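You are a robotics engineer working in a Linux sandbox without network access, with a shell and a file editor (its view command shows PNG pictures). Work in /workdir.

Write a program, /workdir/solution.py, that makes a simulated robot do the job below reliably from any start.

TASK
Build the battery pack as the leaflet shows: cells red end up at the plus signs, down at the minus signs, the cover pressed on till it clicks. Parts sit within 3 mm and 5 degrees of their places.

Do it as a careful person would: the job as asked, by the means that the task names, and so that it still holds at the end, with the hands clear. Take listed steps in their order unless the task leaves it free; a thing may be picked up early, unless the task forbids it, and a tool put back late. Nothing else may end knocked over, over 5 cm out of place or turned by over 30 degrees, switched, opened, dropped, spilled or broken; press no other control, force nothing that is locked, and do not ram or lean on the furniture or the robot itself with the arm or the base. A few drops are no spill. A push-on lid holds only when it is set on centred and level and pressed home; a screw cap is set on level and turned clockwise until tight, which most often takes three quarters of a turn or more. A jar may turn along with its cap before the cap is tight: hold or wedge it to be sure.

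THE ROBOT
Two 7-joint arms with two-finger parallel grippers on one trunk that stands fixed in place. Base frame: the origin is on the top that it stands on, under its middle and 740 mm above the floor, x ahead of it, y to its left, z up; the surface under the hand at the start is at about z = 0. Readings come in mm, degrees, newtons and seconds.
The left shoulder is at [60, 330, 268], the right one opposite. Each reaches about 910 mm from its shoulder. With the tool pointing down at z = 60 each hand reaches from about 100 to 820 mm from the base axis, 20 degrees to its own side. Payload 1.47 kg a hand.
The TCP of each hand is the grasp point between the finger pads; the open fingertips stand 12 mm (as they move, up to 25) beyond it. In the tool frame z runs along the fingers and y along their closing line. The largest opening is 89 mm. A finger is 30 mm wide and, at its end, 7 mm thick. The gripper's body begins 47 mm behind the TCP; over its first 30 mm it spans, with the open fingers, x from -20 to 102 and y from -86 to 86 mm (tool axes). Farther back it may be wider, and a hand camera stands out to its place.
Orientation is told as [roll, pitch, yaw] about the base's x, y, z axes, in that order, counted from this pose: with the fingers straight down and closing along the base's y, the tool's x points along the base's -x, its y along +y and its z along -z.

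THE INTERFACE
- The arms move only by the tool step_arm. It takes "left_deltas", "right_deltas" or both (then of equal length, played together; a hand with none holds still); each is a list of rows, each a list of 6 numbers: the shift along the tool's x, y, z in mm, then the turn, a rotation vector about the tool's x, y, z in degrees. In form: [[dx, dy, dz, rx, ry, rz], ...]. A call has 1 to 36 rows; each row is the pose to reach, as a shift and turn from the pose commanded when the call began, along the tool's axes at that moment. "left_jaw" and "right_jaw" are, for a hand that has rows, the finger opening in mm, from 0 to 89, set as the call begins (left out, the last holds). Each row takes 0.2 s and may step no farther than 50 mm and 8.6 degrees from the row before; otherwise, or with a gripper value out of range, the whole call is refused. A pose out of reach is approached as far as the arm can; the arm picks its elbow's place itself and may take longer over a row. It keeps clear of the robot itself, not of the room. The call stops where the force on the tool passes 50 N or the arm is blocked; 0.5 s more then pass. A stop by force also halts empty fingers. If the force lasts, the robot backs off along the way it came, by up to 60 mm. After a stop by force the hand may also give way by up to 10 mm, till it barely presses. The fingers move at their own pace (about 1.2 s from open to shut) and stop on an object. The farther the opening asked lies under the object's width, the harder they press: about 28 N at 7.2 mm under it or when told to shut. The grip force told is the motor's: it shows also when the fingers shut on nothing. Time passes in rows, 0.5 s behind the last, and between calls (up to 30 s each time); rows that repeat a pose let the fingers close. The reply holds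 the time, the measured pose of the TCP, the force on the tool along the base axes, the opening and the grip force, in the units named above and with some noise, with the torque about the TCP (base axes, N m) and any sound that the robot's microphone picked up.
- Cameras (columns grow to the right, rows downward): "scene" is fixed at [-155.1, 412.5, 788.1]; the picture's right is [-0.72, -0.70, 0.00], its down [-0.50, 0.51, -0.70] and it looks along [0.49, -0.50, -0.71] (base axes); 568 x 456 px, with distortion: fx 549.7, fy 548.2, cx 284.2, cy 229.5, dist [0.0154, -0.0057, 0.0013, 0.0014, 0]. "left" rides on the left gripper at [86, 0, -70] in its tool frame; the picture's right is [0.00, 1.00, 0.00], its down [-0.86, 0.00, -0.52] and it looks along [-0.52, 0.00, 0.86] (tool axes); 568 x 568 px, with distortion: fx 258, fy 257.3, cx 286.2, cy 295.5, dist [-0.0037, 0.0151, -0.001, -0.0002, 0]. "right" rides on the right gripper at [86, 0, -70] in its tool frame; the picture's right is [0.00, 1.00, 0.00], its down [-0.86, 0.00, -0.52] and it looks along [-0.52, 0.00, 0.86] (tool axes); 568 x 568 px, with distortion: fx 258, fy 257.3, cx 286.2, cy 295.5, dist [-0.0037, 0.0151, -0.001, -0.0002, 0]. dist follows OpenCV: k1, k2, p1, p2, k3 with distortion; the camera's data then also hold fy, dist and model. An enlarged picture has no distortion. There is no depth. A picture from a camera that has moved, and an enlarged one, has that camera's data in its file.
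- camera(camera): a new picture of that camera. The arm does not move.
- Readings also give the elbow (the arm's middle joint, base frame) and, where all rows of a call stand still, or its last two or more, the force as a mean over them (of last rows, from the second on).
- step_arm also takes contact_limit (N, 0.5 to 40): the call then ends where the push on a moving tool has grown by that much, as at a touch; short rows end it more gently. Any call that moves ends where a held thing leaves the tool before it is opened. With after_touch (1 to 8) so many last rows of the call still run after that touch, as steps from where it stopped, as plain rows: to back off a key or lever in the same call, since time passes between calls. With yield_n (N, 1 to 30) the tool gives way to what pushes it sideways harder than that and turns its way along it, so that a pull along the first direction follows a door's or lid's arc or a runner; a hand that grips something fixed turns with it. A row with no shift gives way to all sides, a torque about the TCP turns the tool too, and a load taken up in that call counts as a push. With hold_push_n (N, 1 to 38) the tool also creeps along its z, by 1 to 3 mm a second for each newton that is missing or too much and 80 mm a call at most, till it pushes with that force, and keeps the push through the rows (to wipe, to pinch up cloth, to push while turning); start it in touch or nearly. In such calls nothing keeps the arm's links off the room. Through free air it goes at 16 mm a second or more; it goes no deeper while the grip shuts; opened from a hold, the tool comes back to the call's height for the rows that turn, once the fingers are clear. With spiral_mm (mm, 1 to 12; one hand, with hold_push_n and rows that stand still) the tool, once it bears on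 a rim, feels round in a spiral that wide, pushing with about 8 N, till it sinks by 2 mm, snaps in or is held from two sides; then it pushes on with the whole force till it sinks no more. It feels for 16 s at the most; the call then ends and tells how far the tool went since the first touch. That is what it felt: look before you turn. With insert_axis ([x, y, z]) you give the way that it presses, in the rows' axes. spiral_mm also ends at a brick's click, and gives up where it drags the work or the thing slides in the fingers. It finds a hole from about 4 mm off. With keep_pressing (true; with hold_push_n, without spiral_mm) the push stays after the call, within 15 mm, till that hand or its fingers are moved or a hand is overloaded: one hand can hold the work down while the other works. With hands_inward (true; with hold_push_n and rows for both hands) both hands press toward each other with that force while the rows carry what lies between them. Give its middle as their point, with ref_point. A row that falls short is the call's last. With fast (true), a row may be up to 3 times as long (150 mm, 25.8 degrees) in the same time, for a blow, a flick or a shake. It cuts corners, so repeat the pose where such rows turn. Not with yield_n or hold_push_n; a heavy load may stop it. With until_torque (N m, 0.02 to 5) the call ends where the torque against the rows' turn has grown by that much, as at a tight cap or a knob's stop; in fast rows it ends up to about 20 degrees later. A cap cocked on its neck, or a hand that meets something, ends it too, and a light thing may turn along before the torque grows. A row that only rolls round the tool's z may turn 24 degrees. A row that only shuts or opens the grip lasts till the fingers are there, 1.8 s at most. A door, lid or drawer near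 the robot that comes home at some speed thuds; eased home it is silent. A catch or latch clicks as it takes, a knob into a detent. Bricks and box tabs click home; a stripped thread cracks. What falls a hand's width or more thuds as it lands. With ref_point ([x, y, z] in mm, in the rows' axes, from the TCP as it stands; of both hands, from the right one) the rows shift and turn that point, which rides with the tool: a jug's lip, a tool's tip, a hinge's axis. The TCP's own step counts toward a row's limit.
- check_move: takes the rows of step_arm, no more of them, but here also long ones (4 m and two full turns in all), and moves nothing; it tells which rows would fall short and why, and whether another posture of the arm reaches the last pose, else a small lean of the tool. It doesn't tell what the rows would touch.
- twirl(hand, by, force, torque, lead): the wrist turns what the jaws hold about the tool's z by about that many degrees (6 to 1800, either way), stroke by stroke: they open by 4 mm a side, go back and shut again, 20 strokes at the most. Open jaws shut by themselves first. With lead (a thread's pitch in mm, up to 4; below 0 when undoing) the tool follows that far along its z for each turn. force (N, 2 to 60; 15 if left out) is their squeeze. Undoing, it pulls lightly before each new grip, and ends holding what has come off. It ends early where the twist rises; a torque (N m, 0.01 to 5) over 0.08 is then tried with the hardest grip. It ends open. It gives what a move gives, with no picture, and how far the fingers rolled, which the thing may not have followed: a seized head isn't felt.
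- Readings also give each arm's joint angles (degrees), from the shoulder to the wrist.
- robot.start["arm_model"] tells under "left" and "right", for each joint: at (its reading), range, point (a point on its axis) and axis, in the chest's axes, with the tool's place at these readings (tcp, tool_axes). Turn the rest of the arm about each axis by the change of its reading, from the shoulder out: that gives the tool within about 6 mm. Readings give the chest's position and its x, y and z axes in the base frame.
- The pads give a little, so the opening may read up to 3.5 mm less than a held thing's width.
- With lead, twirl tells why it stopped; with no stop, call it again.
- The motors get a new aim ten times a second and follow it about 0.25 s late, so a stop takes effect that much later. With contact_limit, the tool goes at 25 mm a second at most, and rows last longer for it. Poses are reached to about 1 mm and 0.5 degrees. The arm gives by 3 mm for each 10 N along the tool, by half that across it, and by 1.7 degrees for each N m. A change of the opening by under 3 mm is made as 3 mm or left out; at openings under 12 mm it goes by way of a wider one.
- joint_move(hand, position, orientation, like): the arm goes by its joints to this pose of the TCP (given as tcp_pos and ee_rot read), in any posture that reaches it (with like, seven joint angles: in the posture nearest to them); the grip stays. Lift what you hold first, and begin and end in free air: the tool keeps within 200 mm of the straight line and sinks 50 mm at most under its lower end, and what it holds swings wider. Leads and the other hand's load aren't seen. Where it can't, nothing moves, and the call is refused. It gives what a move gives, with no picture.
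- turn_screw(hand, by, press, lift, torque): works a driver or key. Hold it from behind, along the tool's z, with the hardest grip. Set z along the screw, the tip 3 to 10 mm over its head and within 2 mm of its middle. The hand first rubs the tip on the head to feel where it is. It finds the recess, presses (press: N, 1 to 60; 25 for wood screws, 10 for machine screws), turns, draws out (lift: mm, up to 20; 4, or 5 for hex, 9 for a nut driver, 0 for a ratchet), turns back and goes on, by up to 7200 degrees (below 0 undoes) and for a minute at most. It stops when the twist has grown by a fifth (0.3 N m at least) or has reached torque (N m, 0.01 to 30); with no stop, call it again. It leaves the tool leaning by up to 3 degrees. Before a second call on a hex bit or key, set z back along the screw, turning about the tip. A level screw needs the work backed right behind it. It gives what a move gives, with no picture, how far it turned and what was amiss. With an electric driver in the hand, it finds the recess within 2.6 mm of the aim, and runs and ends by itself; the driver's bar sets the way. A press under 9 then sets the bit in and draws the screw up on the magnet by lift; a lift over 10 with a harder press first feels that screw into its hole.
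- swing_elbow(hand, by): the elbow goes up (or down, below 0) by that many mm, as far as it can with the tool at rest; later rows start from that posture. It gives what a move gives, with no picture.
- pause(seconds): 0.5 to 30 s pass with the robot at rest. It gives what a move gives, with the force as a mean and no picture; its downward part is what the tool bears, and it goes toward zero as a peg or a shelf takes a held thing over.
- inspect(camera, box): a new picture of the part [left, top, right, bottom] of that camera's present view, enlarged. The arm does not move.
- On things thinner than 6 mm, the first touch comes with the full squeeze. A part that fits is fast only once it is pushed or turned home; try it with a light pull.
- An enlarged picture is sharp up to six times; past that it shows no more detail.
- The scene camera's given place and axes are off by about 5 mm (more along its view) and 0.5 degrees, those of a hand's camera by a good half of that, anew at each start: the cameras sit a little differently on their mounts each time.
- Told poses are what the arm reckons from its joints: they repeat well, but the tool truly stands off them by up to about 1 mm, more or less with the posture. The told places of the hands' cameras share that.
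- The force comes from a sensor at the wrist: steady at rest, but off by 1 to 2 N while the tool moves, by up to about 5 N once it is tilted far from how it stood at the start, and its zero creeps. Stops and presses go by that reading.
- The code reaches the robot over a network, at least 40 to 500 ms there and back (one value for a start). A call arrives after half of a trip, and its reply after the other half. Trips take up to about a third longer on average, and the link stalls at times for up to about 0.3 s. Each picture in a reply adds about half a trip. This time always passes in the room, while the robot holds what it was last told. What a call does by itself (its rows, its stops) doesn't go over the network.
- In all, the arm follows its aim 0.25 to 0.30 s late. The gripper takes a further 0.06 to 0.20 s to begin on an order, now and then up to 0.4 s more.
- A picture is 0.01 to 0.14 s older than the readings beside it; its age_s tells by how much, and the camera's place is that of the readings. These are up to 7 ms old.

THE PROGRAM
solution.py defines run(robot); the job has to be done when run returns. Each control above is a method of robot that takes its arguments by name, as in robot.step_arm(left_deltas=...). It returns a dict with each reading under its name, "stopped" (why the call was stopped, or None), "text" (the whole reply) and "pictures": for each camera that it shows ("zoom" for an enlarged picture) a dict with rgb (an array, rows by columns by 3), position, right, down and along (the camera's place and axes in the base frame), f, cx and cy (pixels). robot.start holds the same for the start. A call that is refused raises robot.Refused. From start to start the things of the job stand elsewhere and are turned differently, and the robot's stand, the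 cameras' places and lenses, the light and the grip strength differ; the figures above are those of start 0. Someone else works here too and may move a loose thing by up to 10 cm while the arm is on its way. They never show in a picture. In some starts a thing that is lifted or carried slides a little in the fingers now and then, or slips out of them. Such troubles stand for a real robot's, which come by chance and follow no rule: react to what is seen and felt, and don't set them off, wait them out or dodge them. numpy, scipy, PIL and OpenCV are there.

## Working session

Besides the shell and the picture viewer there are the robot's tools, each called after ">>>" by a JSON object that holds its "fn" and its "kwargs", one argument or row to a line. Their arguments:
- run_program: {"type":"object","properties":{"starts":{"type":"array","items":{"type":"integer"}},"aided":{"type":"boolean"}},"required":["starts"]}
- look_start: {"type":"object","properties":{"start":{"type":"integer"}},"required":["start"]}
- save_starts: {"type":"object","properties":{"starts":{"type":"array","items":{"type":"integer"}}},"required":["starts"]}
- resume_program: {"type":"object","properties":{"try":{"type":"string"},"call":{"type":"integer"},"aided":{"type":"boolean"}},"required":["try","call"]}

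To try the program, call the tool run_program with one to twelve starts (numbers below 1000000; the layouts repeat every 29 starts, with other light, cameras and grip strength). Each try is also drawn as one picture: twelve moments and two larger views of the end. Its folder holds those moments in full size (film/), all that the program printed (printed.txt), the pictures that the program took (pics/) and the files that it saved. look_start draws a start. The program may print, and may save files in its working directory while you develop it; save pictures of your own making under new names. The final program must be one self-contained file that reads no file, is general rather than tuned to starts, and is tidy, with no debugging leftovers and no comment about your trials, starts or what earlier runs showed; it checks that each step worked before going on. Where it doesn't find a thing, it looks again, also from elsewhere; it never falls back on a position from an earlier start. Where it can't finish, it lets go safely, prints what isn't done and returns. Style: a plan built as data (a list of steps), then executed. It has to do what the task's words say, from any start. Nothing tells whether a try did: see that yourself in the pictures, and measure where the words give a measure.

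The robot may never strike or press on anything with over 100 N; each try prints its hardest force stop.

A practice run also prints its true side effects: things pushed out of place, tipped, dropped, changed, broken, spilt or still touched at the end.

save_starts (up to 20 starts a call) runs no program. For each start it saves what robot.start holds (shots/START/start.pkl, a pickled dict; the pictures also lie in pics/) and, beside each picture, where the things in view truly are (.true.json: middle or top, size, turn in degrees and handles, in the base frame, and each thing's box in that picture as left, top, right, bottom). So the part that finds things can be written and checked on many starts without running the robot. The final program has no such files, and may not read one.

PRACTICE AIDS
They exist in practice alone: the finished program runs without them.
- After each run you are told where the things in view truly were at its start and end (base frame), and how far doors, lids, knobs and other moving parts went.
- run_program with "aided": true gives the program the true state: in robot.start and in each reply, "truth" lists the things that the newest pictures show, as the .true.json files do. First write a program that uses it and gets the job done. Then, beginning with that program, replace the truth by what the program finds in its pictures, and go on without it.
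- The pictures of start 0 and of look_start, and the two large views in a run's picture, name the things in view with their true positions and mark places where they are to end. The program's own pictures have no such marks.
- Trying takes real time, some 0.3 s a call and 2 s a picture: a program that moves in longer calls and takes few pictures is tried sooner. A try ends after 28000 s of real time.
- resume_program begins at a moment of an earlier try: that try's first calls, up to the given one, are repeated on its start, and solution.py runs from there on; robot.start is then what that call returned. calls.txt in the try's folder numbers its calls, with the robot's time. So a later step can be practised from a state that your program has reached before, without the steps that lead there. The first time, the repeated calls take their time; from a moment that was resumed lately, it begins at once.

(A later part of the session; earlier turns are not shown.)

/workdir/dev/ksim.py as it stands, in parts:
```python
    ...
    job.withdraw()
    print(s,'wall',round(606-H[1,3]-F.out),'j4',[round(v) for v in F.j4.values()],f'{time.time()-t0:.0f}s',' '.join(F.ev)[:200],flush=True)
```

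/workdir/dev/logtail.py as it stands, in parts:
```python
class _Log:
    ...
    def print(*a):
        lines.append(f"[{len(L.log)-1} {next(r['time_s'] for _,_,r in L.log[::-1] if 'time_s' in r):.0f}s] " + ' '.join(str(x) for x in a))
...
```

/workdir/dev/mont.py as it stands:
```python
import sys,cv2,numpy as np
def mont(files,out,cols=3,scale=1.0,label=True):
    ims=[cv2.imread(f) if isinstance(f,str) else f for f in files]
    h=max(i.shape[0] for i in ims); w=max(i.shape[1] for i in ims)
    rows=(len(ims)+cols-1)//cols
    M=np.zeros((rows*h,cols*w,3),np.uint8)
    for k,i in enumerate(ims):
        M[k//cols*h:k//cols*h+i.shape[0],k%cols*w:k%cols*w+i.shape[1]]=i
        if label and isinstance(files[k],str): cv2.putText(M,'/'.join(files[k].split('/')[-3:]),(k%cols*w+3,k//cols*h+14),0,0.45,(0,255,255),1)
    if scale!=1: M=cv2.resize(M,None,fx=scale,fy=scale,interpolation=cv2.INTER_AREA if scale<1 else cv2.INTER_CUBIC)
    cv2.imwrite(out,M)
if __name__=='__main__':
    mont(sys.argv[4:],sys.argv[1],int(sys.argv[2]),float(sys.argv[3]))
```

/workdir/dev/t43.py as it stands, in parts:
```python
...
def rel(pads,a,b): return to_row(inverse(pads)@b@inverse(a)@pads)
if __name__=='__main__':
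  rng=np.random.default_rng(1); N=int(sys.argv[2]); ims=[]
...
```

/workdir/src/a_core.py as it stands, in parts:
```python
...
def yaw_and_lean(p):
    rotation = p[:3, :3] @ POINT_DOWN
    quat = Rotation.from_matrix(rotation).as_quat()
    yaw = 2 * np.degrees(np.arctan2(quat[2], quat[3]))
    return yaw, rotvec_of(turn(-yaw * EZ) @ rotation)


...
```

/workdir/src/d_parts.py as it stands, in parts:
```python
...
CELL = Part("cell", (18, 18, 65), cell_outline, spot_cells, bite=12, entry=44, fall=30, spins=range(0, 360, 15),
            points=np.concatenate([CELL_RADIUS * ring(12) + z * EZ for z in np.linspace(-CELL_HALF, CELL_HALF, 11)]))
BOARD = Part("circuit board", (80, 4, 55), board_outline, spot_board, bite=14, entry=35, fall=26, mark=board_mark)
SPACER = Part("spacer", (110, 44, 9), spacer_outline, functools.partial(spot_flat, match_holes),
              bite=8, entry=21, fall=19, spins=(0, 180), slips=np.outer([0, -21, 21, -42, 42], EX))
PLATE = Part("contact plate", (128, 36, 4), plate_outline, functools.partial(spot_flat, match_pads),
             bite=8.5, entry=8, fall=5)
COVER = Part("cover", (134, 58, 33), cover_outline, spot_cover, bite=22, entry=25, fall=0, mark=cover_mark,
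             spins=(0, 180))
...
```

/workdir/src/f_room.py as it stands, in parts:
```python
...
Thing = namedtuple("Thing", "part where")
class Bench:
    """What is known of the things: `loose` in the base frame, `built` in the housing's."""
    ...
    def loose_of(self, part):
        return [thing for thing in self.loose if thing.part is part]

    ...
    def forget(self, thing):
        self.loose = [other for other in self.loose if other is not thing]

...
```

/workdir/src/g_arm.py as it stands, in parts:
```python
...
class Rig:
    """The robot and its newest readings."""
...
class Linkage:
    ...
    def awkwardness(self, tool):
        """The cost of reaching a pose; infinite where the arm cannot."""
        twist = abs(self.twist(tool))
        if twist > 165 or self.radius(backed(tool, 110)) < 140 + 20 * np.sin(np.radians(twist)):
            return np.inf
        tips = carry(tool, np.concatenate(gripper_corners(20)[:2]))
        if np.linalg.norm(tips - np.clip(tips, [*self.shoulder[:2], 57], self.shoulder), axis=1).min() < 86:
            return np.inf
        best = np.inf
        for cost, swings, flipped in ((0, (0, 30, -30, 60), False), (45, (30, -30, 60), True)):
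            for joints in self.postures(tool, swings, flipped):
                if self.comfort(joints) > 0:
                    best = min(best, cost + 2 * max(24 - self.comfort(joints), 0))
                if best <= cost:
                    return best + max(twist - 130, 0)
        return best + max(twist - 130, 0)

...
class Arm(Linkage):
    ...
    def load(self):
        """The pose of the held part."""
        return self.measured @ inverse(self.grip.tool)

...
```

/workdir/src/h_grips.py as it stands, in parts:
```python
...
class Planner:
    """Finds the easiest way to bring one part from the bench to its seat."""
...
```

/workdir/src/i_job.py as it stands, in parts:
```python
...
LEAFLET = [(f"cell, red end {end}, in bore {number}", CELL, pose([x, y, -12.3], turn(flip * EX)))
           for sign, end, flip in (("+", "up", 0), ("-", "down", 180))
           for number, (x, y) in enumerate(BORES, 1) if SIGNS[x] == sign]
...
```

View /workdir/runs/019_start132/film.png

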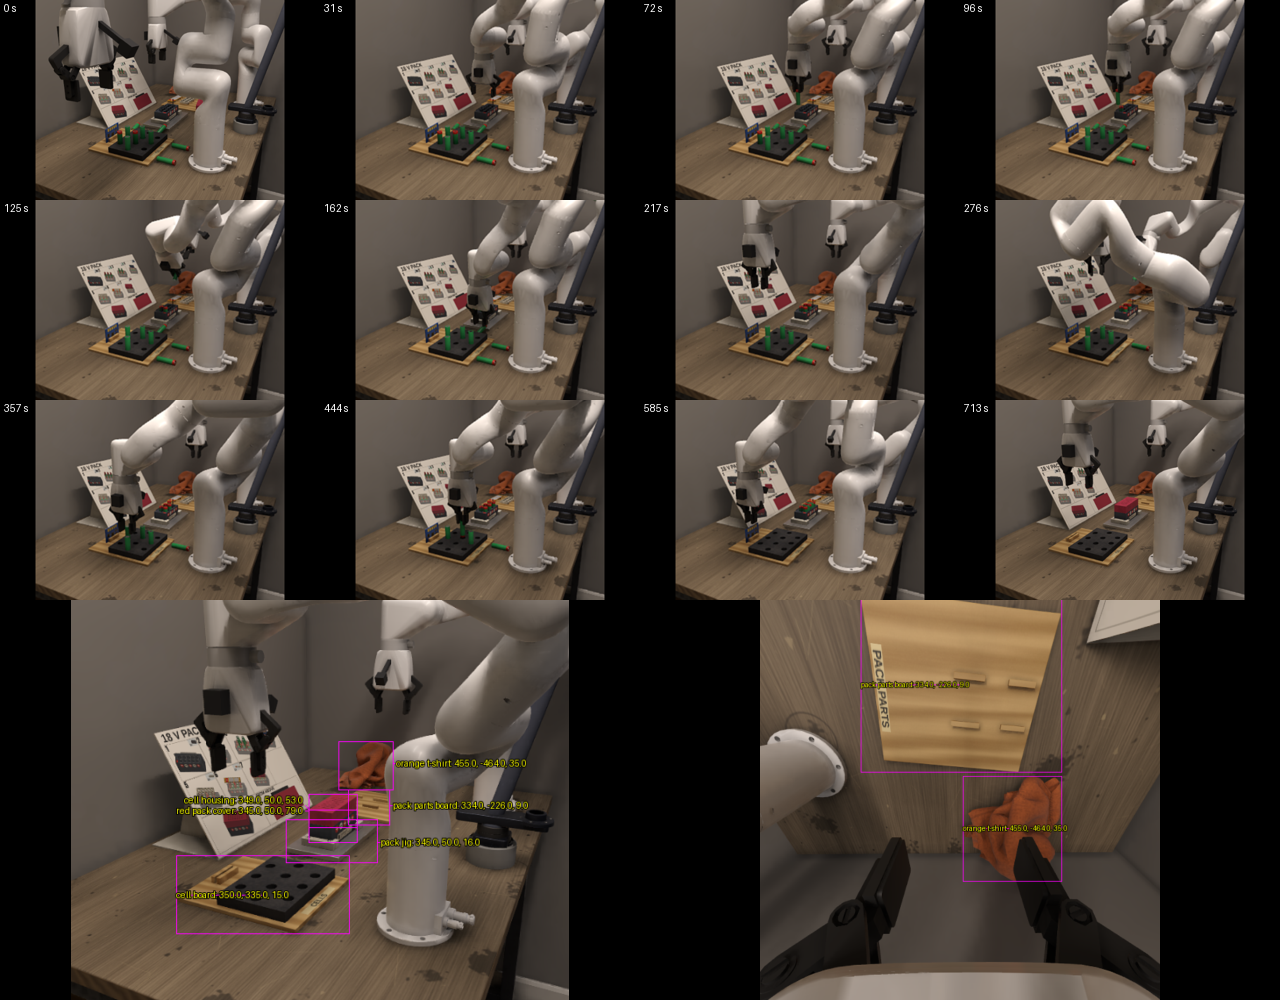

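```bash
cd /workdir && grep -v '   fit\|   cell' runs/019_start132/log.txt | sed -n '45,150p' | cut -c1-190 | grep -v 'track\|sits\|  shut\|in hand\|insert' ; echo; grep -v '   fit\|   cell' runs/019_start131/log.txt | awk -F'[][ ]' '$2>=206 && $2<=235' | cut -c1-170; echo;  grep -v '   fit\|   cell' runs/019_start123/log.txt | awk -F'[][ ]' '$2>=100 && $2<=150' | cut -c1-190
```

```text
[80 173s]   posture right -23 -> 40 [ -22.  -42.   20.  144.   13.   77. -100.] [  4. -40.   0. 144.  -0.  76. -86.] False
[86 184s]   take 0.88 [-1.02 -0.27  0.69 -0.16 -0.15  0.09]
[100 212s] Done: cell, red end up, in bore 6.
[100 212s]   pick 227 left [176.9  279.49   8.86] tool [201.6  279.63  31.16] 180.0 -0.0 0.0 -0.0 open 34.0
[101 217s]   posture left -108 -> -36 [  -4.  -38.  -10.  143.   -6.   75. -100.] [ -44.  -10.   45.  114. -173.  -73.  134.] False
[104 228s] Trying again: the left arm fell short of its aim.
[104 228s]   pick 227 left [181.71 389.62  10.78] tool [206.41 389.81  33.09] 180.0 -0.0 0.0 0.0 open 34.0
[104 228s]   posture left -26 -> -29 [ -31.  -33.   34.  157. -158.  -53.  161.] [  64.  -33.  -30.  155.  161.  -56. -134.] False
[108 242s]   take 0.92 [-0.16  1.59  0.25  0.58 -0.23 -0.  ]
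[111 249s]   posture left -375 -> 40 [  57.  -32.  -60.  167.  134.  -40. -139.] [  8. -37.   0. 140.   0.  77. -37.] False
[112 252s] REFUSED joint_move it found no way there; nothing moved
[114 258s]   handover 270.0 -0.0 -45.0 0.0 | 270.0 0.0 45.0 0.0
[117 262s]   take 0.94 [-1.9  -2.11  1.36 -0.54  0.47  0.32]
[121 270s]   posture left -366 -> 40 [113. -54. -62. 130. 154. -43. -29.] [  8. -37.   0. 140.   0.  77. -37.] False
[132 296s] Done: cell, red end up, in bore 9.
[132 296s]   pick 227 left [176.9  279.49   8.86] tool [201.6  279.63  31.16] 180.0 -0.0 0.0 -0.0 open 34.0
[133 300s]   posture left -119 -> -36 [ 12. -40. -22. 142. -14.  77. -91.] [ -44.  -10.   45.  114. -173.  -73.  134.] False
[136 311s] Trying again: the left arm fell short of its aim.
[136 311s]   pick 267 left [176.9  279.49   8.86] tool [176.91 278.27  23.98] 90.0 -0.0 -30.0 -0.0 open 81.0
[136 311s]   posture left -442 -> 3 [ -31.  -33.   34.  157. -158.  -53.  162.] [-34. -44.  30. 139.  21.  82. -59.] False
[140 326s]   take 1.0 [0.5  0.85 0.08 0.53 0.08 0.  ]
[143 333s] Trying again: the fingers did not close squarely on the cell.
[150 342s] survey [176.9  279.49   8.86] False
[150 342s]   pick 300 left [318.24 410.81  44.88] tool [318.25 410.82  90.68] 90.0 0.0 0.0 -0.0 open 34.0
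[152 358s]   take 0.58 [ 1.38  1.57  0.06 -0.21  0.02  0.  ]
[157 373s]   handover 180.0 45.0 -0.0 0.0 | 269.0 -0.0 45.0 0.0
[160 378s]   take 0.96 [-2.08  0.67  2.11 -0.65  2.17  0.38]
[165 390s]   posture right -17 -> 24 [   4.  -32.   28.  154.   76.   54. -106.] [  37.  -28.    0.  155.   65.   40. -100.] False
[170 400s]   handover 90.0 -0.0 -45.0 -0.0 | 90.0 -0.0 43.0 0.0
[173 406s]   take 0.89 [ 2.09 -0.58  1.62 -0.09 -0.37 -0.05]
[187 434s] Done: cell, red end up, in bore 10.
[187 434s]   pick 0 left [319.58 309.94  44.62] tool [319.6  309.95  90.42] 90.0 0.0 0.0 0.0 open 34.0
[189 437s]   take 0.62 [-0.18  0.75 -0.27 -0.11 -0.01  0.  ]
[200 457s] Done: cell, red end down, in bore 3.
[200 457s]   pick 0 left [369.47 334.67  45.64] tool [369.46 334.69  91.44] 90.0 -0.0 0.0 0.0 open 34.0
[202 460s]   take 0.58 [ 0.18  0.35  0.18 -0.07 -0.06 -0.  ]
[213 480s] Done: cell, red end down, in bore 4.
[213 480s]   pick 18 left [268.74 335.24  43.41] tool [268.75 338.55  89.  ] 90.0 0.0 8.0 0.0 open 34.0
[213 480s]   posture left 6 -> 15 [ 36. -12.   7. 144.   3.  48. -49.] [ 74. -16. -30. 143.  -9.  51. -39.] False
[217 487s]   take 0.6 [ 0.74  1.3  -1.61 -0.31 -0.07  0.  ]
[228 508s] Done: cell, red end down, in bore 7.
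[228 508s]   pick 200 left [176.65 280.19   8.88] tool [192.41 280.28  32.13] 180.0 0.0 -22.0 0.0 open 34.0
[230 516s]   take 0.93 [ 1.12  0.76 -1.71  0.23  0.08  0.  ]
[235 528s]   handover 180.0 45.0 0.0 0.0 | 203.0 -42.0 17.0 0.0
[238 534s]   take 1.0 [-1.94 -2.53 -0.47 -1.51  0.28 -0.8 ]
[242 542s]   posture left -16 -> 40 [ 60. -44. -29. 155.  26.  41.  17.] [ 25. -37.   0. 152.  51.  55.  -2.] False
[247 553s]   handover 270.0 -0.0 45.0 -0.0 | 90.0 -0.0 45.0 0.0
[250 558s]   take 0.93 [ 0.32  1.43 -1.17  0.13 -0.06  0.04]
[263 581s] Done: cell, red end down, in bore 8.
[263 581s]   pick 0 left [442.79 336.78  36.09] tool [442.79 336.78  74.11] 90.0 -0.0 0.0 0.0 open 20.0
[265 585s]   take 0.88 [0.9  0.08 0.15 0.42 0.4  0.38]
[278 609s] Done: circuit board in its slot.
[286 621s] survey [ 320.93 -213.59   61.69] False
[286 621s]    mark cover 2.69 [0. 0. 0.]
[286 621s]   pick 1 right [ 350.21 -228.36   22.  ] tool [ 350.21 -228.34   42.39] 265.0 -0.0 -0.0 0.0 open 60.0

[206 385s] survey [ 321.51 -314.19   62.59] False
[206 385s]    mark cover 2.51 [0. 0. 0.]
[206 385s]   pick 0 right [ 370.   -343.     21.95] tool [ 370.   -342.96   42.34] -90.0 -0.0 -0.0 0.0 open 60.0
[208 391s]   take 1.0 [ 1.31 -0.02  1.   -0.09 -0.08  0.01]
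[210 396s]   shut 44.2 28.0 [-0.1  0.1  0.2]
[213 401s]   track 0.76 [-0.14 -0.13 -0.18  0.   -0.    0.95]
[215 403s]   in hand 0.93 [ 0.25 -0.09  0.2  -0.08 -0.04  0.14]
[216 406s]   ! None stopped in row 5 (right hand): the held thing left the tool; the commanded pose is now the measured one
[217 408s] Trying again: the spacer is not between the fingers.
[221 414s]   sits 0.81 [ 0.18 -0.15 -0.13 -0.1  -0.35 -1.01]
[221 414s] Done: spacer over the cells.
[221 414s]   pick 0 right [ 447.92 -342.96   19.93] tool [ 447.91 -342.94   38.01] -90.0 0.0 -0.0 0.0 open 52.0
[223 418s]   take 0.99 [-1.59 -0.04 -0.28  0.02  0.15 -0.06]
[225 423s]   shut 35.8 28.1 [0.  0.2 0.4]
[228 428s]   track 0.85 [-0.03 -0.23 -0.13  0.    0.   -0.94]
[230 430s]   in hand 0.94 [-0.28 -0.09 -0.2  -0.08 -0.45  0.08]
[231 433s]   insert [0. 0.] [-0.09 -0.05  4.99] rel 5 [-0.1  0.3  0.1]

[102 196s]   sits 1.0 [ 0.32 -0.19  0.99  0.05  0.23  0.  ]
[102 196s] Done: cell, red end up, in bore 9.
[102 196s]   pick 204 left [193.89 397.79  11.28] tool [193.88 397.79  33.58] 182.0 -0.0 0.0 -0.0 open 34.0
[103 200s]   posture left -125 -> -42 [ -10.  -38.   -5.  142.   -3.   75. -103.] [ -44.  -10.   45.  114. -173.  -73.  134.] False
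[107 210s]   take 0.99 [-0.94 -0.18 -0.79  0.61 -0.68 -0.  ]
[109 215s]   shut 18.0 27.7 [-0.4 -0.6  0.7]
[110 217s]   posture left -696 -> 40 [ -62.  -14.   29.  163. -167.  -29.  137.] [  8. -37.   0. 140.   0.  77. -37.] False
[111 221s] REFUSED joint_move it found no way there; nothing moved
[112 224s] Trying again: the left arm fell short of its aim.
[112 224s]   posture left -485 -> 40 [-108.  -37.  100.   99. -144.  -95.  175.] [  8. -37.   0. 140.   0.  77. -37.] False
[113 227s] REFUSED joint_move it found no way there; nothing moved
[114 229s] Trying again: the left arm fell short of its aim.
[115 230s]   posture left -63 -> 39 [-107.  -37.   99.  100. -143.  -94.  175.] [ 28. -39. -15. 139.  -9.  79. -27.] False
[116 233s] REFUSED joint_move it found no way there; nothing moved
[121 246s]   posture left -51 -> 40 [ -54.  -43.   96.  120. -132.  -65.  154.] [  8. -37.   0. 140.   0.  77. -37.] False
[130 263s] survey [204.89   0.     0.  ] False
[130 263s]    mark cover 1.46 [0. 0. 0.]
[130 263s]   pick 155 right [199.68  -3.48   8.77] tool [199.66  -3.47  31.07] -45.0 0.0 -0.0 0.0 open 34.0
[130 263s]   posture right -1000 -> 40 [-10.  12.  60. 107. -12.  68. -36.] [ 45.   6.   0. 107.  -0.  66. -45.] False
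[134 279s]   take 0.98 [ 1.47  1.72  0.46 -0.04  0.38  0.  ]
[136 284s]   shut 18.0 28.1 [0.  0.1 0.3]
[137 286s]   posture right 8 -> 38 [ 55.  -1.  12. 152.   0.  29. -68.] [ 36. -20.  30. 145.  12.  53. -78.] False
[141 293s]   in hand 0.8 [-0.24 -0.12  0.3   0.    0.17  0.01]
[141 293s]   handover 270.0 -0.0 45.0 -0.0 | 15.0 -43.0 12.0 -0.0
[141 293s]   posture left 1 -> 40 [ 12. -40. -22. 142. -14.  77. -91.] [ -16.  -37.    0.  143.    0.   75. -106.] False
[146 301s]   take 0.98 [-0.95  0.81  0.77  0.48  0.15 -0.29]
[148 306s]   shut 18.0 28.1 [-0.3  0.   0.6]
```

```bash
cd /workdir/dev && cat t23.py; cat call.py; cat t24.py
```

```text
from lib import *
import sys
V=views(sys.argv[1]); idx=[i for i in V if int(sys.argv[2])<=i<=int(sys.argv[3])]
print(idx)
mont([draw(V[i],[],str(i),1.2) for i in idx],'/workdir/view/a.png',int(sys.argv[4]),float(sys.argv[5]))
import pickle,sys,glob,numpy as np
np.set_printoptions(precision=1,suppress=True,linewidth=170)
L=pickle.load(open(glob.glob('/workdir/runs/'+sys.argv[1])[0]+'/log.pkl','rb'))
for i in range(int(sys.argv[2]),int(sys.argv[-1])+1):
    n,k,r=L[i]
    if n=='inspect': print(i,'inspect',k['camera']); continue
    h=k.get('hand') or ('left' if 'left_deltas' in k else 'right')
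    rows=k.get(h+'_deltas',[[]])
    print(i,h[0],len(rows),np.array(rows[-1]),{a:b for a,b in k.items() if 'deltas' not in a and n=='step_arm'},r[h+'_tcp_pos'],r[h+'_ee_rot'],'F',r[h+'_contact_force'],'w',r[h+'_grip_width'],np.round(r[h+'_joint angles']).astype(int),' | '.join(r['text'].split('chest axes')[1].split('\n')[1:]).replace('the force on the tool changed by as much as was asked; the commanded pose now lies on the row\'s line, as far along as the tool got','touch')[:260])
from lib import *
import sys
# run from to x y z ...
ims=[]; a=sys.argv[3:]
for k in range(0,len(a),6):
    V=views('016_start'+a[k] if a[k].isdigit() else a[k]); c=np.array(a[k+3:k+6],float)
    for i in [i for i in V if int(a[k+1])<=i<=int(a[k+2])]:
        v=V[i]; half=int(min(390,85*v.focal/carry(inverse(v.camera),c[None])[0,2]))
        if v.read(np.ones_like(v.free),c[None])[0]>0.5: ims.append(cv2.resize(crop(v,[],c,half,128/half,f'{a[k]}:{i}'),(256,256)))
mont(ims,'/workdir/view/a.png',int(sys.argv[1]),float(sys.argv[2]))
```

```bash
cd /workdir/dev && python3 call.py '019_start123' 102 124 | cut -c1-330; echo; python3 call.py '019_start132' 100 113 | cut -c1-330;  python3 call.py '019_start132' 136 144 | cut -c1-330
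```

```text
102 inspect right
103 r 12 [-318.2  -12.2 -120.5    0.     0.2    0.1] {} [338.9, -310.4, 269.8] [-0.1, -0.2, -90.3] F [0.1, 0.2, 0.1] w 24.0 [-12 -41  13 144   8  76 -94] 
104 l 8 [120.6  -9.9 -17.8   0.    0.  -44.9] {} [349.8, 290.3, 287.5] [-0.2, 0.2, 135.1] F [-0.3, -0.3, 0.2] w 30.0 [-15 -39  17 140  11  78 -48] 
105 l 1 [] {} [349.9, 290.6, 287.9] [0.0, 0.0, 135.0] F [-0.1, -0.1, 0.4] w 30.0 [ -44  -10   45  114 -173  -73  134] 
106 l 12 [-186.1   34.5  226.3    0.     0.   -47.3] {'left_jaw': 34.0} [193.5, 397.6, 61.8] [0.1, 0.2, -177.7] F [0.0, -0.4, 0.6] w 34.0 [ -61  -15   27  163 -166  -31  136] 
107 inspect left
108 l 12 [ 0.9  0.1 29.   0.  -0.1 -0.6] {'contact_limit': 5} [194.1, 397.4, 33.0] [0.1, 0.2, -177.2] F [-0.3, -0.4, 0.4] w 34.0 [ -63   -8   32  164 -169  -23  141] 
109 l 1 [0. 0. 0. 0. 0. 0.] {'left_jaw': 0.0} [194.3, 397.4, 33.1] [0.0, 0.1, -177.2] F [-0.4, -0.6, 0.7] w 18.0 [ -64   -8   32  164 -170  -23  142] 
110 l 6 [  0.   0. -22.   0.  -0.  -0.] {'contact_limit': 12} [194.4, 396.9, 54.4] [-0.1, 0.1, -177.2] F [-0.1, -0.7, -0.3] w 18.0 [ -62  -14   29  163 -167  -29  137] 
111 l 12 [ 150.2  114.7 -233.1   -0.    -0.1   47.8] {} [350.7, 289.5, 287.1] [0.0, -0.2, 135.1] F [-0.1, -0.5, -0.5] w 18.0 [ -46  -10   47  114 -173  -73  134] 
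112 l 21 [ 172.5  215.2   56.2  -52.4  -21.6 -126.3] {} [367.8, 184.0, 263.4] [0.1, -18.5, -169.3] F [-0.1, -0.2, -0.3] w 18.0 [-108  -37  100   99 -144  -95  175] 
113 l 10 [  -5.9 -107.6  -24.2    9.1   17.    55.2] {} [349.2, 290.7, 287.4] [0.4, -0.2, 135.4] F [0.2, -0.5, -0.2] w 18.0 [ -70  -19   62  115 -163  -75  121] 
114 l 21 [ 172.7  215.3   56.7  -52.3  -21.5 -126.2] {} [365.8, 183.7, 262.3] [0.6, -18.4, -168.5] F [0.1, -0.7, -0.3] w 18.0 [-107  -37   99  100 -143  -94  175] 
115 l 1 [0. 0. 0. 0. 0. 0.] {} [365.9, 183.8, 262.0] [0.5, -18.4, -168.4] F [0.0, -0.8, 0.0] w 18.0 [-107  -37   99  100 -143  -94  175] 
116 l 10 [  -2.9 -107.2  -27.3    9.6   16.6   56.1] {} [350.2, 290.2, 287.9] [0.2, -0.4, 135.2] F [0.1, -0.4, -0.3] w 17.2 [ -71  -19   63  115 -163  -75  121] 
117 l 11 [102.5 307.7  98.3   0.1   0.2   0.1] {} [204.2, -0.6, 190.8] [0.2, -0.1, 135.1] F [0.1, -0.4, -0.4] w 17.2 [ -50  -41   89  115 -136  -72  157] 
118 l 4 [-0.  -0.4 88.3  0.1  0.1  0. ] {} [205.3, 0.2, 102.5] [0.2, -0.1, 135.2] F [-0.1, -0.7, 0.2] w 17.2 [ -56  -44  100  122 -129  -61  152] 
119 l 23 [-0.1  0.1 74.2  0.1  0.1  0.1] {'contact_limit': 4} [204.5, -0.3, 35.5] [0.2, 0.0, 135.1] F [-0.3, -0.6, 0.8] w 17.2 [ -62  -47  110  126 -121  -54  146] stopped in row 20 (left hand): touch
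120 l 1 [0. 0. 0. 0. 0. 0.] {'left_jaw': 33.2} [204.5, -0.3, 35.5] [0.2, 0.0, 135.1] F [-0.2, -0.7, 0.0] w 32.9 [ -62  -47  110  125 -121  -54  146] 
121 l 5 [  0.1   0.2 -97.4   0.    0.    0. ] {} [204.9, 0.2, 132.8] [0.2, 0.0, 135.1] F [-0.2, -0.6, 0.0] w 32.9 [ -54  -43   96  120 -132  -65  154] 
122 l 11 [-102.2 -307.5 -155.9    0.1   -0.     0.1] {} [350.1, 289.4, 288.0] [-0.1, 0.2, 135.1] F [-0.3, -0.7, 0.1] w 32.9 [ -71  -20   62  115 -161  -75  119] 
123 l 1 [] {} [349.1, 290.2, 287.3] [0.0, 0.2, 135.0] F [0.0, -1.0, 0.4] w 32.9 [  8 -37   0 140   0  77 -37] 
124 l 8 [-91.2 -78.2  17.   -0.1  -0.2  45. ] {} [340.7, 410.3, 270.4] [0.2, 0.1, 90.0] F [0.0, -0.9, 0.2] w 32.9 [ 12 -40 -22 142 -14  77 -91] 

100 inspect right
101 r 13 [-359.7    9.8 -123.1    0.3   -0.2   -0.1] {} [340.5, -310.0, 270.4] [0.1, 0.0, -90.1] F [0.2, 0.3, 0.0] w 24.0 [-12 -41  13 144   9  76 -95] 
102 l 8 [119.8 -10.1 -18.1  -0.    0.  -45. ] {} [350.0, 289.5, 288.2] [0.0, 0.0, 135.2] F [0.6, 0.3, -0.1] w 30.0 [ -7 -38  11 139   7  78 -44] 
103 l 1 [] {} [350.3, 290.4, 287.6] [-0.1, -0.1, 135.2] F [0.4, 0.2, 0.4] w 30.0 [ -45  -10   46  114 -173  -73  134] 
104 l 11 [-97.5 112.8 228.4  -0.1   0.1 -45.1] {'left_jaw': 34.0} [212.7, 278.3, 145.5] [0.0, 0.1, 176.6] F [0.6, 0.1, 0.1] w 34.0 [ -31  -33   34  157 -158  -53  161] 
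105 l 2 [  0.   -0.  -17.3   0.    0.    0. ] {} [212.5, 277.8, 163.0] [0.0, 0.1, 176.5] F [0.6, 0.1, 0.2] w 34.0 [ -31  -35   32  155 -159  -57  161] 
106 l 1 [] {} [212.6, 278.3, 162.6] [0.0, -0.2, 176.7] F [0.2, 0.1, -0.1] w 34.0 [  66  -34  -31  155  160  -57 -133] 
107 l 8 [ -12.3 -111.   101.6   -0.     0.2   -3.7] {'left_jaw': 34.0} [207.0, 390.2, 61.0] [0.0, 0.3, -179.5] F [0.5, 0.0, 0.2] w 34.0 [  57  -33  -59  166  135  -41 -140] 
108 inspect left
109 l 11 [-0.5 -1.7 28.1  0.  -0.1 -0.6] {'contact_limit': 5} [206.4, 391.7, 33.1] [0.0, 0.2, -178.9] F [0.2, 0.0, 0.2] w 34.0 [  62  -25  -66  168  132  -32 -138] 
110 l 1 [0. 0. 0. 0. 0. 0.] {'left_jaw': 0.0} [206.5, 391.6, 33.1] [0.0, 0.3, -178.9] F [0.3, 0.0, 0.0] w 18.0 [  62  -25  -66  168  132  -32 -138] 
111 l 6 [  0.1  -0.  -22.   -0.    0.   -0. ] {'contact_limit': 12} [206.2, 391.8, 55.2] [0.0, 0.3, -178.9] F [0.5, 0.1, -0.5] w 18.0 [  57  -32  -60  167  134  -40 -139] 
112 l 11 [ 142.5  104.3 -232.5   -0.1   -0.2   46.1] {} [350.4, 288.9, 288.2] [0.2, 0.0, 134.7] F [0.4, 0.0, -0.5] w 18.0 [ 108  -42  -63  118  143  -86 -170] 
113 l 21 [ 160.1  202.1   75.2  -52.2  -21.6 -126.7] {} [319.7, 33.4, 212.5] [0.1, -45.0, -90.3] F [-0.2, -0.1, -0.5] w 18.0 [121 -45 -73 131 159 -31 -35] 
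136 l 11 [-98.3 113.1 228.8  -0.1  -0.2 -45.1] {'left_jaw': 34.0} [211.3, 278.4, 145.2] [-0.2, -0.1, 176.6] F [0.3, 0.0, -0.2] w 34.0 [ -31  -33   34  157 -158  -53  162] 
137 l 8 [ 137.7  -20.  -142.8   -0.     0.    41.6] {} [351.3, 290.6, 288.1] [0.4, 0.1, 135.2] F [0.2, -0.2, -0.2] w 34.0 [ -49  -10   50  114 -171  -73  132] 
138 l 1 [] {} [349.9, 290.0, 288.2] [0.1, -0.1, 134.9] F [0.3, -0.1, -0.5] w 34.0 [-32 -44  29 138  20  82 -58] 
139 l 13 [-103.4  140.2  240.4   11.8  -28.4   43.5] {'left_jaw': 81.0} [177.3, 263.9, 47.2] [-0.3, -30.3, 90.7] F [0.3, 0.0, 0.0] w 80.8 [ 33 -28  28 176  -5  55 -31] 
140 inspect left
141 l 12 [-2.1  0.2 26.3 -0.3  0.1 -0.4] {'contact_limit': 5} [177.1, 269.4, 41.6] [-0.1, -30.1, 90.9] F [0.4, 0.0, 0.0] w 80.8 [ 32 -28  27 178  -6  53 -31] 
142 l 1 [0. 0. 0. 0. 0. 0.] {'left_jaw': 0.0} [177.1, 269.3, 41.6] [-0.1, -30.0, 90.9] F [0.5, 0.1, 0.1] w 0.0 [ 32 -28  27 178  -6  53 -31] 
143 l 1 [0. 0. 0. 0. 0. 0.] {'left_jaw': 81.0} [177.6, 269.5, 41.5] [0.0, -30.0, 90.9] F [0.6, 0.1, 0.1] w 81.2 [ 32 -28  27 178  -6  53 -31] 
144 l 4 [-43.5  -0.  -75.3   0.    0.    0. ] {} [177.2, 269.7, 128.2] [0.0, -29.9, 90.8] F [0.4, 0.1, -0.2] w 81.2 [ 37 -49  21 172  -4  78 -40] 
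```

```bash
cd /workdir/dev && export OMP_NUM_THREADS=1; python3 t23.py 019_start132 258 300 4 0.5; cat lib.py
```

```text
[259, 263, 265, 270, 272, 278, 282, 284, 286, 288, 293, 295, 297]
import glob
exec(''.join(open(f).read() for f in sorted(glob.glob('/workdir/src/*.py'))))
np.set_printoptions(precision=2,suppress=True,linewidth=170)
import pickle
from mont import mont
def loadlog(d):
    L=pickle.load(open(glob.glob(f'/workdir/runs/{d}')[0]+'/log.pkl','rb'))
    for n,k,r in L:
        for p in r['pictures'].values(): p['rgb']=cv2.imdecode(p['rgb'],1)
    return L
def pics(L): return [(i,k.get('camera'),p,r) for i,(n,k,r) in enumerate(L) if i for p in r['pictures'].values()]
def meas(r,h): return pose(r[h+'_tcp_pos'],Rotation.from_euler('xyz',r[h+'_ee_rot'],degrees=True).as_matrix()@POINT_DOWN)
def draw(v,items,label='',gain=1):
    im=np.clip(v.rgb[:,:,::-1]*gain,0,255).astype(np.uint8).copy()
    for outline,w in items:
        for e in outline(carry(inverse(w),v.eye),w[2,:3]):
            for p in v.project(carry(w,e.points)): cv2.circle(im,(int(p[0]*16),int(p[1]*16)),12,(255,255,0),-1,cv2.LINE_AA,4)
    cv2.putText(im,label,(4,16),0,0.55,(0,255,255),2)
    return im
DBG=print
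def views(d):
    L=loadlog(d); A,_=pickle.load(open(glob.glob(f'/workdir/runs/{d}')[0]+'/aux.pkl','rb')); out={}
    for i,c,p,r in pics(L):
        v=View(p,A[i][0]); v.free=np.unpackbits(A[i][1]).reshape(v.free.shape).astype(np.float32); v.housing,v.grip,v.tool=A[i][2:5]; v.hand=c; v.truth=r.get('truth'); out[i]=v
    return out
def crop(v,items,c,half=45,k=4,label=''):
    p=v.project(np.array([c],float))[0].astype(int)
    a=np.pad(np.clip(v.rgb[...,::-1]*1.3,0,255),((400,400),(400,400),(0,0)))
    p=np.clip(p,-100,660)
    im=cv2.resize(a[p[1]+400-half:p[1]+400+half,p[0]+400-half:p[0]+400+half].astype(np.uint8),None,fx=k,fy=k)
    for outline,w in items:
        for e in outline(carry(inverse(w),v.eye),w[2,:3]):
            for q in (v.project(carry(w,e.points))-p+half+.5)*k: cv2.circle(im,(int(q[0]),int(q[1])),1,(255,255,0),-1)
    cv2.putText(im,label,(4,16),0,0.5,(0,255,255),1)
    return im
```

View /workdir/view/a.png

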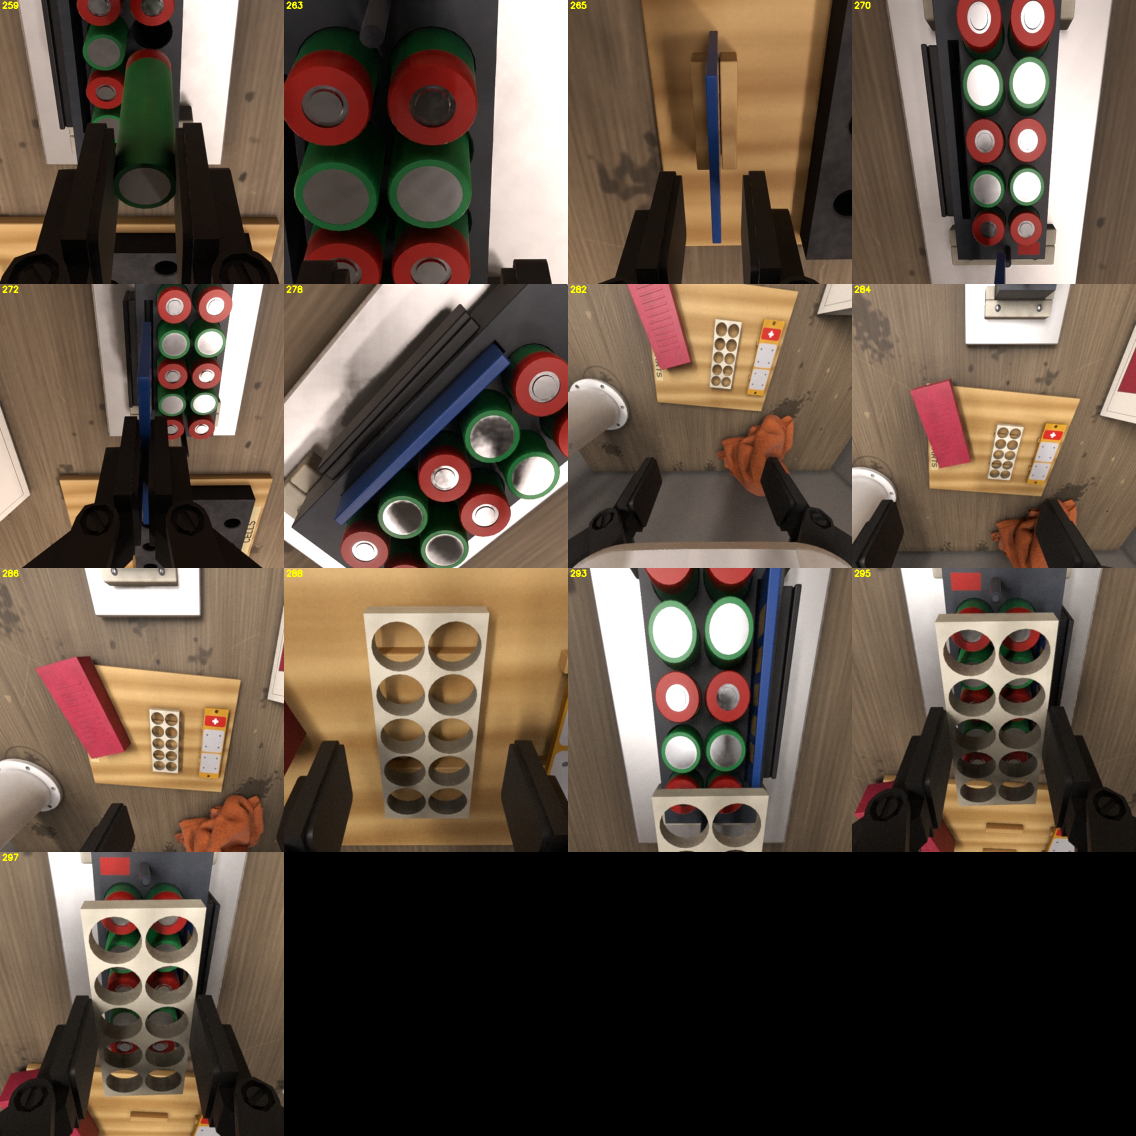

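```bash
cd /workdir/dev && grep -l "Planner" t*.py | xargs ls -lt | head; f=$(grep -l "Planner" t*.py | xargs ls -t | head -1); cat $f
```

```text
total 258872
-rw-r--r-- 1 agent agent      1697 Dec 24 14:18 t48.py
-rw-r--r-- 1 agent agent      1350 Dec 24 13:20 inj.py
-rw-r--r-- 1 agent agent       537 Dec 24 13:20 t47.py
-rw-r--r-- 1 agent agent       616 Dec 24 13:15 ins.py
-rw-r--r-- 1 agent agent      2049 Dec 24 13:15 logtail.py
-rw-r--r-- 1 agent agent       519 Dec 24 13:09 t46.py
-rw-r--r-- 1 agent agent       344 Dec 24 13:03 t45.py
-rw-r--r-- 1 agent agent       659 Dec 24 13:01 t44.py
-rw-r--r-- 1 agent agent      1955 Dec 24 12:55 t43.py
# every logged survey near the housing: what survives rules_out, against truth
from lib import *
import lib,sys,os
lib.DBG=lambda *a:None
P={p.name:p for p in (CELL,BOARD,SPACER,PLATE,COVER)}
for d in sorted(sum([glob.glob('/workdir/runs/'+a) for a in sys.argv[2:]],[])):
    n=d.split('/')[-1]; W=views(n); K=sorted(W); _,S=pickle.load(open(d+'/aux.pkl','rb')); done=set(); o=[]
    for l in open(d+'/log.txt'):
        if 'survey' not in l: continue
        k=int(l[1:].split()[0]); spot=np.array(l.split('[')[2].split(']')[0].split(),float); sk=max(j for j in S if j<=k); st=S[sk]
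        key=(sk,round(spot[1]/60),round(spot[0]/100))
        if abs(spot[1]-st['housing'][1,3])>230 or key in done or len(done)>=int(sys.argv[1]): continue
        done.add(key)
        b=Bench(st['housing'],[np.zeros(3)]); b.built=[Thing(P[a],w) for a,w in st['built']]
        V=[W[j] for j in K[K.index(k)-2:K.index(k)+1]]; T=[t for v in V for t in v.truth if 'centre' in t]
        for part in P.values():
            if sum(t.part is part for t in b.built)>=(10 if part is CELL else 1): continue
            G=[w for w in find(part,V,False) if abs(w[1,3]-spot[1])<190]; G=G if part is CELL else G[:1]
            C=np.array([t['centre'] for t in T if t['name'].endswith(part.name)]+[[0,0,999]])
            for w in G:
                e=np.linalg.norm(C-w[:3,3],axis=1).min(); out=b.rules_out(part,w)
                seated=any(np.linalg.norm((b.housing@t.where)[:3,3]-w[:3,3])<9 for t in b.built)
                if (e>7 or seated)!=out: o.append(f"{k} {part.name[-6:]} {w[:3,3].round()} t{angle_between(w[:3,2],EZ):.0f} e{e:.0f} {'OUT' if out else 'kept'}")
    print(n,len(done),'; '.join(o),flush=True)
```

```bash
cd /workdir/dev && ls; ls ../runs | tr '\n' ' ' | cut -c1-1500; cat inj.py
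```

```text
basic.py
build.sh
cal007.pkl
call.py
cam.py
cost.py
drops.sh
dropset.py
dropset016.pkl
e1.py
e2.py
e3.py
e4.py
e5.py
e6.py
e7.py
ed.py
el.py
handset.pkl
handset.py
inj.py
ins.py
kin.py
ksim.py
lib.py
logtail.py
m2.py
m3.py
mont.py
show.sh
slides.py
t10.py
t11.py
t12.py
t2.py
t20.py
t21.py
t22.py
t23.py
t24.py
t3.py
t30.py
t31.py
t32.py
t33.py
t34.py
t4.py
t40.py
t41.py
t42.py
t43.py
t44.py
t45.py
t46.py
t47.py
t48.py
t5.py
t6.py
t7.py
t8.py
t9.py
tr.py
tt.py
x1.py
x2.py
x3.py
x4.py
x5.py
x6.py
003_start0 004_start0 005_start0 006_start0 007_start14 007_start16 007_start22 007_start25 007_start3 007_start7 008_start14 009_start0 010_start0 011_start14 012_start1 012_start3 013_start1 013_start14 013_start16 013_start2 013_start3 013_start9 014_start14 015_start14 015_start15 015_start18 015_start19 015_start22 015_start28 015_start3 015_start4 015_start5 015_start6 015_start7 015_start9 016_start29 016_start30 016_start31 016_start37 016_start38 016_start39 016_start40 016_start41 016_start42 016_start43 016_start49 016_start54 017_start100 017_start104 017_start107 017_start108 017_start110 017_start111 017_start113 017_start114 017_start95 017_start97 017_start98 017_start99 018_start58 018_start59 018_start60 018_start62 018_start63 018_start64 018_start66 018_start67 018_start68 018_start69 019_start116 019_start119 019_start123 019_start126 019_start130 019_start131 019_start132 019_start134 019_start135 019_start138 019_start140 019_start144 


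# dev only: opens the fingers on the way to practise recovery
_ODDS = {"cell": 0.15, "circuit board": 0.75, "spacer": 0.8, "contact plate": 0.8, "cover": 0.8}
TRIES = 6
_step, _build = Arm.step, Job.build_in
_state = {"left": None}
def _inj_step(arm, poses, jaw=None, **o):
    if arm.grip and not o and jaw is None and _state["left"] is not None and not arm.rig.other(arm).grip:
        k = _state["left"]
        if k >= len(poses):
            _state["left"] -= len(poses)
        else:
            _state["left"] = None
            if k: _step(arm, poses[:k])
            grip, arm.grip = arm.grip, None
            DBG('DROP', grip.part.name, arm.measured[:3, 3])
            _step(arm, poses[k:k + 3], arm.opening + 5)
            arm.grip = grip
            _step(arm, [arm.aim], 0)
    return _step(arm, poses, jaw, **o)
Arm.step = _inj_step
def _inj_build(job, part, seat, last_seen=None):
    rng = _state.setdefault("rng", np.random.default_rng(int(abs(sum(job.rig.robot.start["left_tcp_pos"])) * 10)))
    _state["left"] = int(rng.integers(1, 14)) if rng.random() < _ODDS[part.name] else None
    try: _build(job, part, seat, last_seen)
    except Trouble as t:
        DBG('GAVE UP', t)
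        if job.holder(): job.set_down(job.holder())
        job.bench.built.append(Thing(part, shifted(seat, -500 * EZ)))
Job.build_in = _inj_build
```

```bash
cd /workdir/dev && cat > t50.py <<'EOF'
# offline: plan all cell picks from the logged state after the first cell
from lib import *
import lib,sys,types,time
lib.DBG=lambda *a:None
P={p.name:p for p in (CELL,BOARD,SPACER,PLATE,COVER)}
def setup(d,which=1):
    L=pickle.load(open(d+'/log.pkl','rb')); st=L[0][2]
    for p in st['pictures'].values(): p['rgb']=cv2.imdecode(p['rgb'],1)
    _,S=pickle.load(open(d+'/aux.pkl','rb')); s=S[sorted(S)[which]]
    rig=Rig(types.SimpleNamespace(start=st)); b=Bench(s['housing'],[a.shoulder for a in rig.arms])
    for a,(c,h,m) in zip(rig.arms,s['arms']): a.housing=h; a.side_room=max(a.side_room,a.side*h[1,3]+520)
    b.loose=[Thing(P[n],w) for n,w in s['loose']]; b.built=[Thing(P[n],w) for n,w in s['built']]
    return rig,b
if __name__=='__main__':
  for d in sorted(sum([glob.glob('/workdir/runs/'+a) for a in sys.argv[1:]],[])):
    rig,b=setup(d); o=[]; t0=time.time()
    for _,part,seat in LEAFLET[1:10]:
        got=[]; lib.DBG=lambda *a:got.append(a)
        pick=Planner(rig,b,part,seat).pick(b.loose_of(part))
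        if pick is None: o.append('NONE '+str([t.where[:3,3].round() for t in b.loose_of(part)])); break
        t=pick.thing.where@pick.grip.tool
        if got[-1][1]>30: o.append(f"{got[-1][1]} {pick.arm.name[0]} {pick.thing.where[:3,3].round()} {np.round(np.hstack(yaw_and_lean(t)))[:3]} aw{pick.arm.awkwardness(t):.0f}")
        b.forget(pick.thing); b.built.append(Thing(part,seat))
    n=int(d.split('start')[-1]); print(n,n%29,f'{time.time()-t0:.0f}s',' | '.join(o).replace('. ',' ').replace('.]',']'),flush=True)
EOF
export OMP_NUM_THREADS=1; python3 t50.py '019*'; sed -i 's/for cost, swings, flipped in ((0, (0, 30, -30, 60), False), (45, (30, -30, 60), True)):/for cost, swings, flipped in ((0, (0, 30, -30, 60), False),):/' ../src/g_arm.py; echo; python3 t50.py '019*'
```

```text
116 0 1s 
119 3 2s 157 l [316  87  16] [86  0  4] aw0
123 7 2s 155 l [355 187  17] [88 -0  3] aw0 | 204 l [194 398  11] [182  -0   0] aw45
126 10 2s 
130 14 9s 155 l [297 241  15] [90  0  3] aw0 | 300 l [269 461  46] [90  0  0] aw0 | NONE [array([152., 342.,  32])]
131 15 1s 159 l [177 139   8] [3 0 0] aw0
132 16 3s 151 l [424 197   9] [103   0  -0] aw0 | 157 l [304 188  16] [85 -0  4] aw0 | 227 l [177 279   9] [180  -0   0] aw45 | 227 l [182 390  11] [180  -0   0] aw45
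134 18 1s 165 l [308 -10  17] [89  0 -3] aw0
135 19 1s 169 l [295  -2   9] [87 -0 -0] aw0
138 22 2s 163 l [429 -16   9] [117   0  -0] aw0 | 160 l [336  -2   8] [91 -0  7] aw0
140 24 2s 
144 28 2s 217 l [170 191   9] [-3 -0  7] aw46

116 0 1s 
119 3 2s 157 l [316  87  16] [86  0  4] aw0
123 7 6s 155 l [355 187  17] [88 -0  3] aw0 | 229 l [194 398  11] [92 -0 30] aw0
126 10 2s 
130 14 8s 155 l [297 241  15] [90  0  3] aw0 | 300 l [269 461  46] [90  0  0] aw0 | NONE [array([152., 342.,  32])]
131 15 1s 159 l [177 139   8] [3 0 0] aw0
132 16 4s 151 l [424 197   9] [103   0  -0] aw0 | 157 l [304 188  16] [85 -0  4] aw0 | 249 l [182 390  11] [90 -0 30] aw20 | 253 l [177 279   9] [ 0  0 30] aw27
134 18 1s 165 l [308 -10  17] [89  0 -3] aw0
135 19 1s 169 l [295  -2   9] [87 -0 -0] aw0
138 22 2s 163 l [429 -16   9] [117   0  -0] aw0 | 160 l [336  -2   8] [91 -0  7] aw0
140 24 1s 
144 28 2s 219 l [170 191   9] [-3 -0 15] aw15
```

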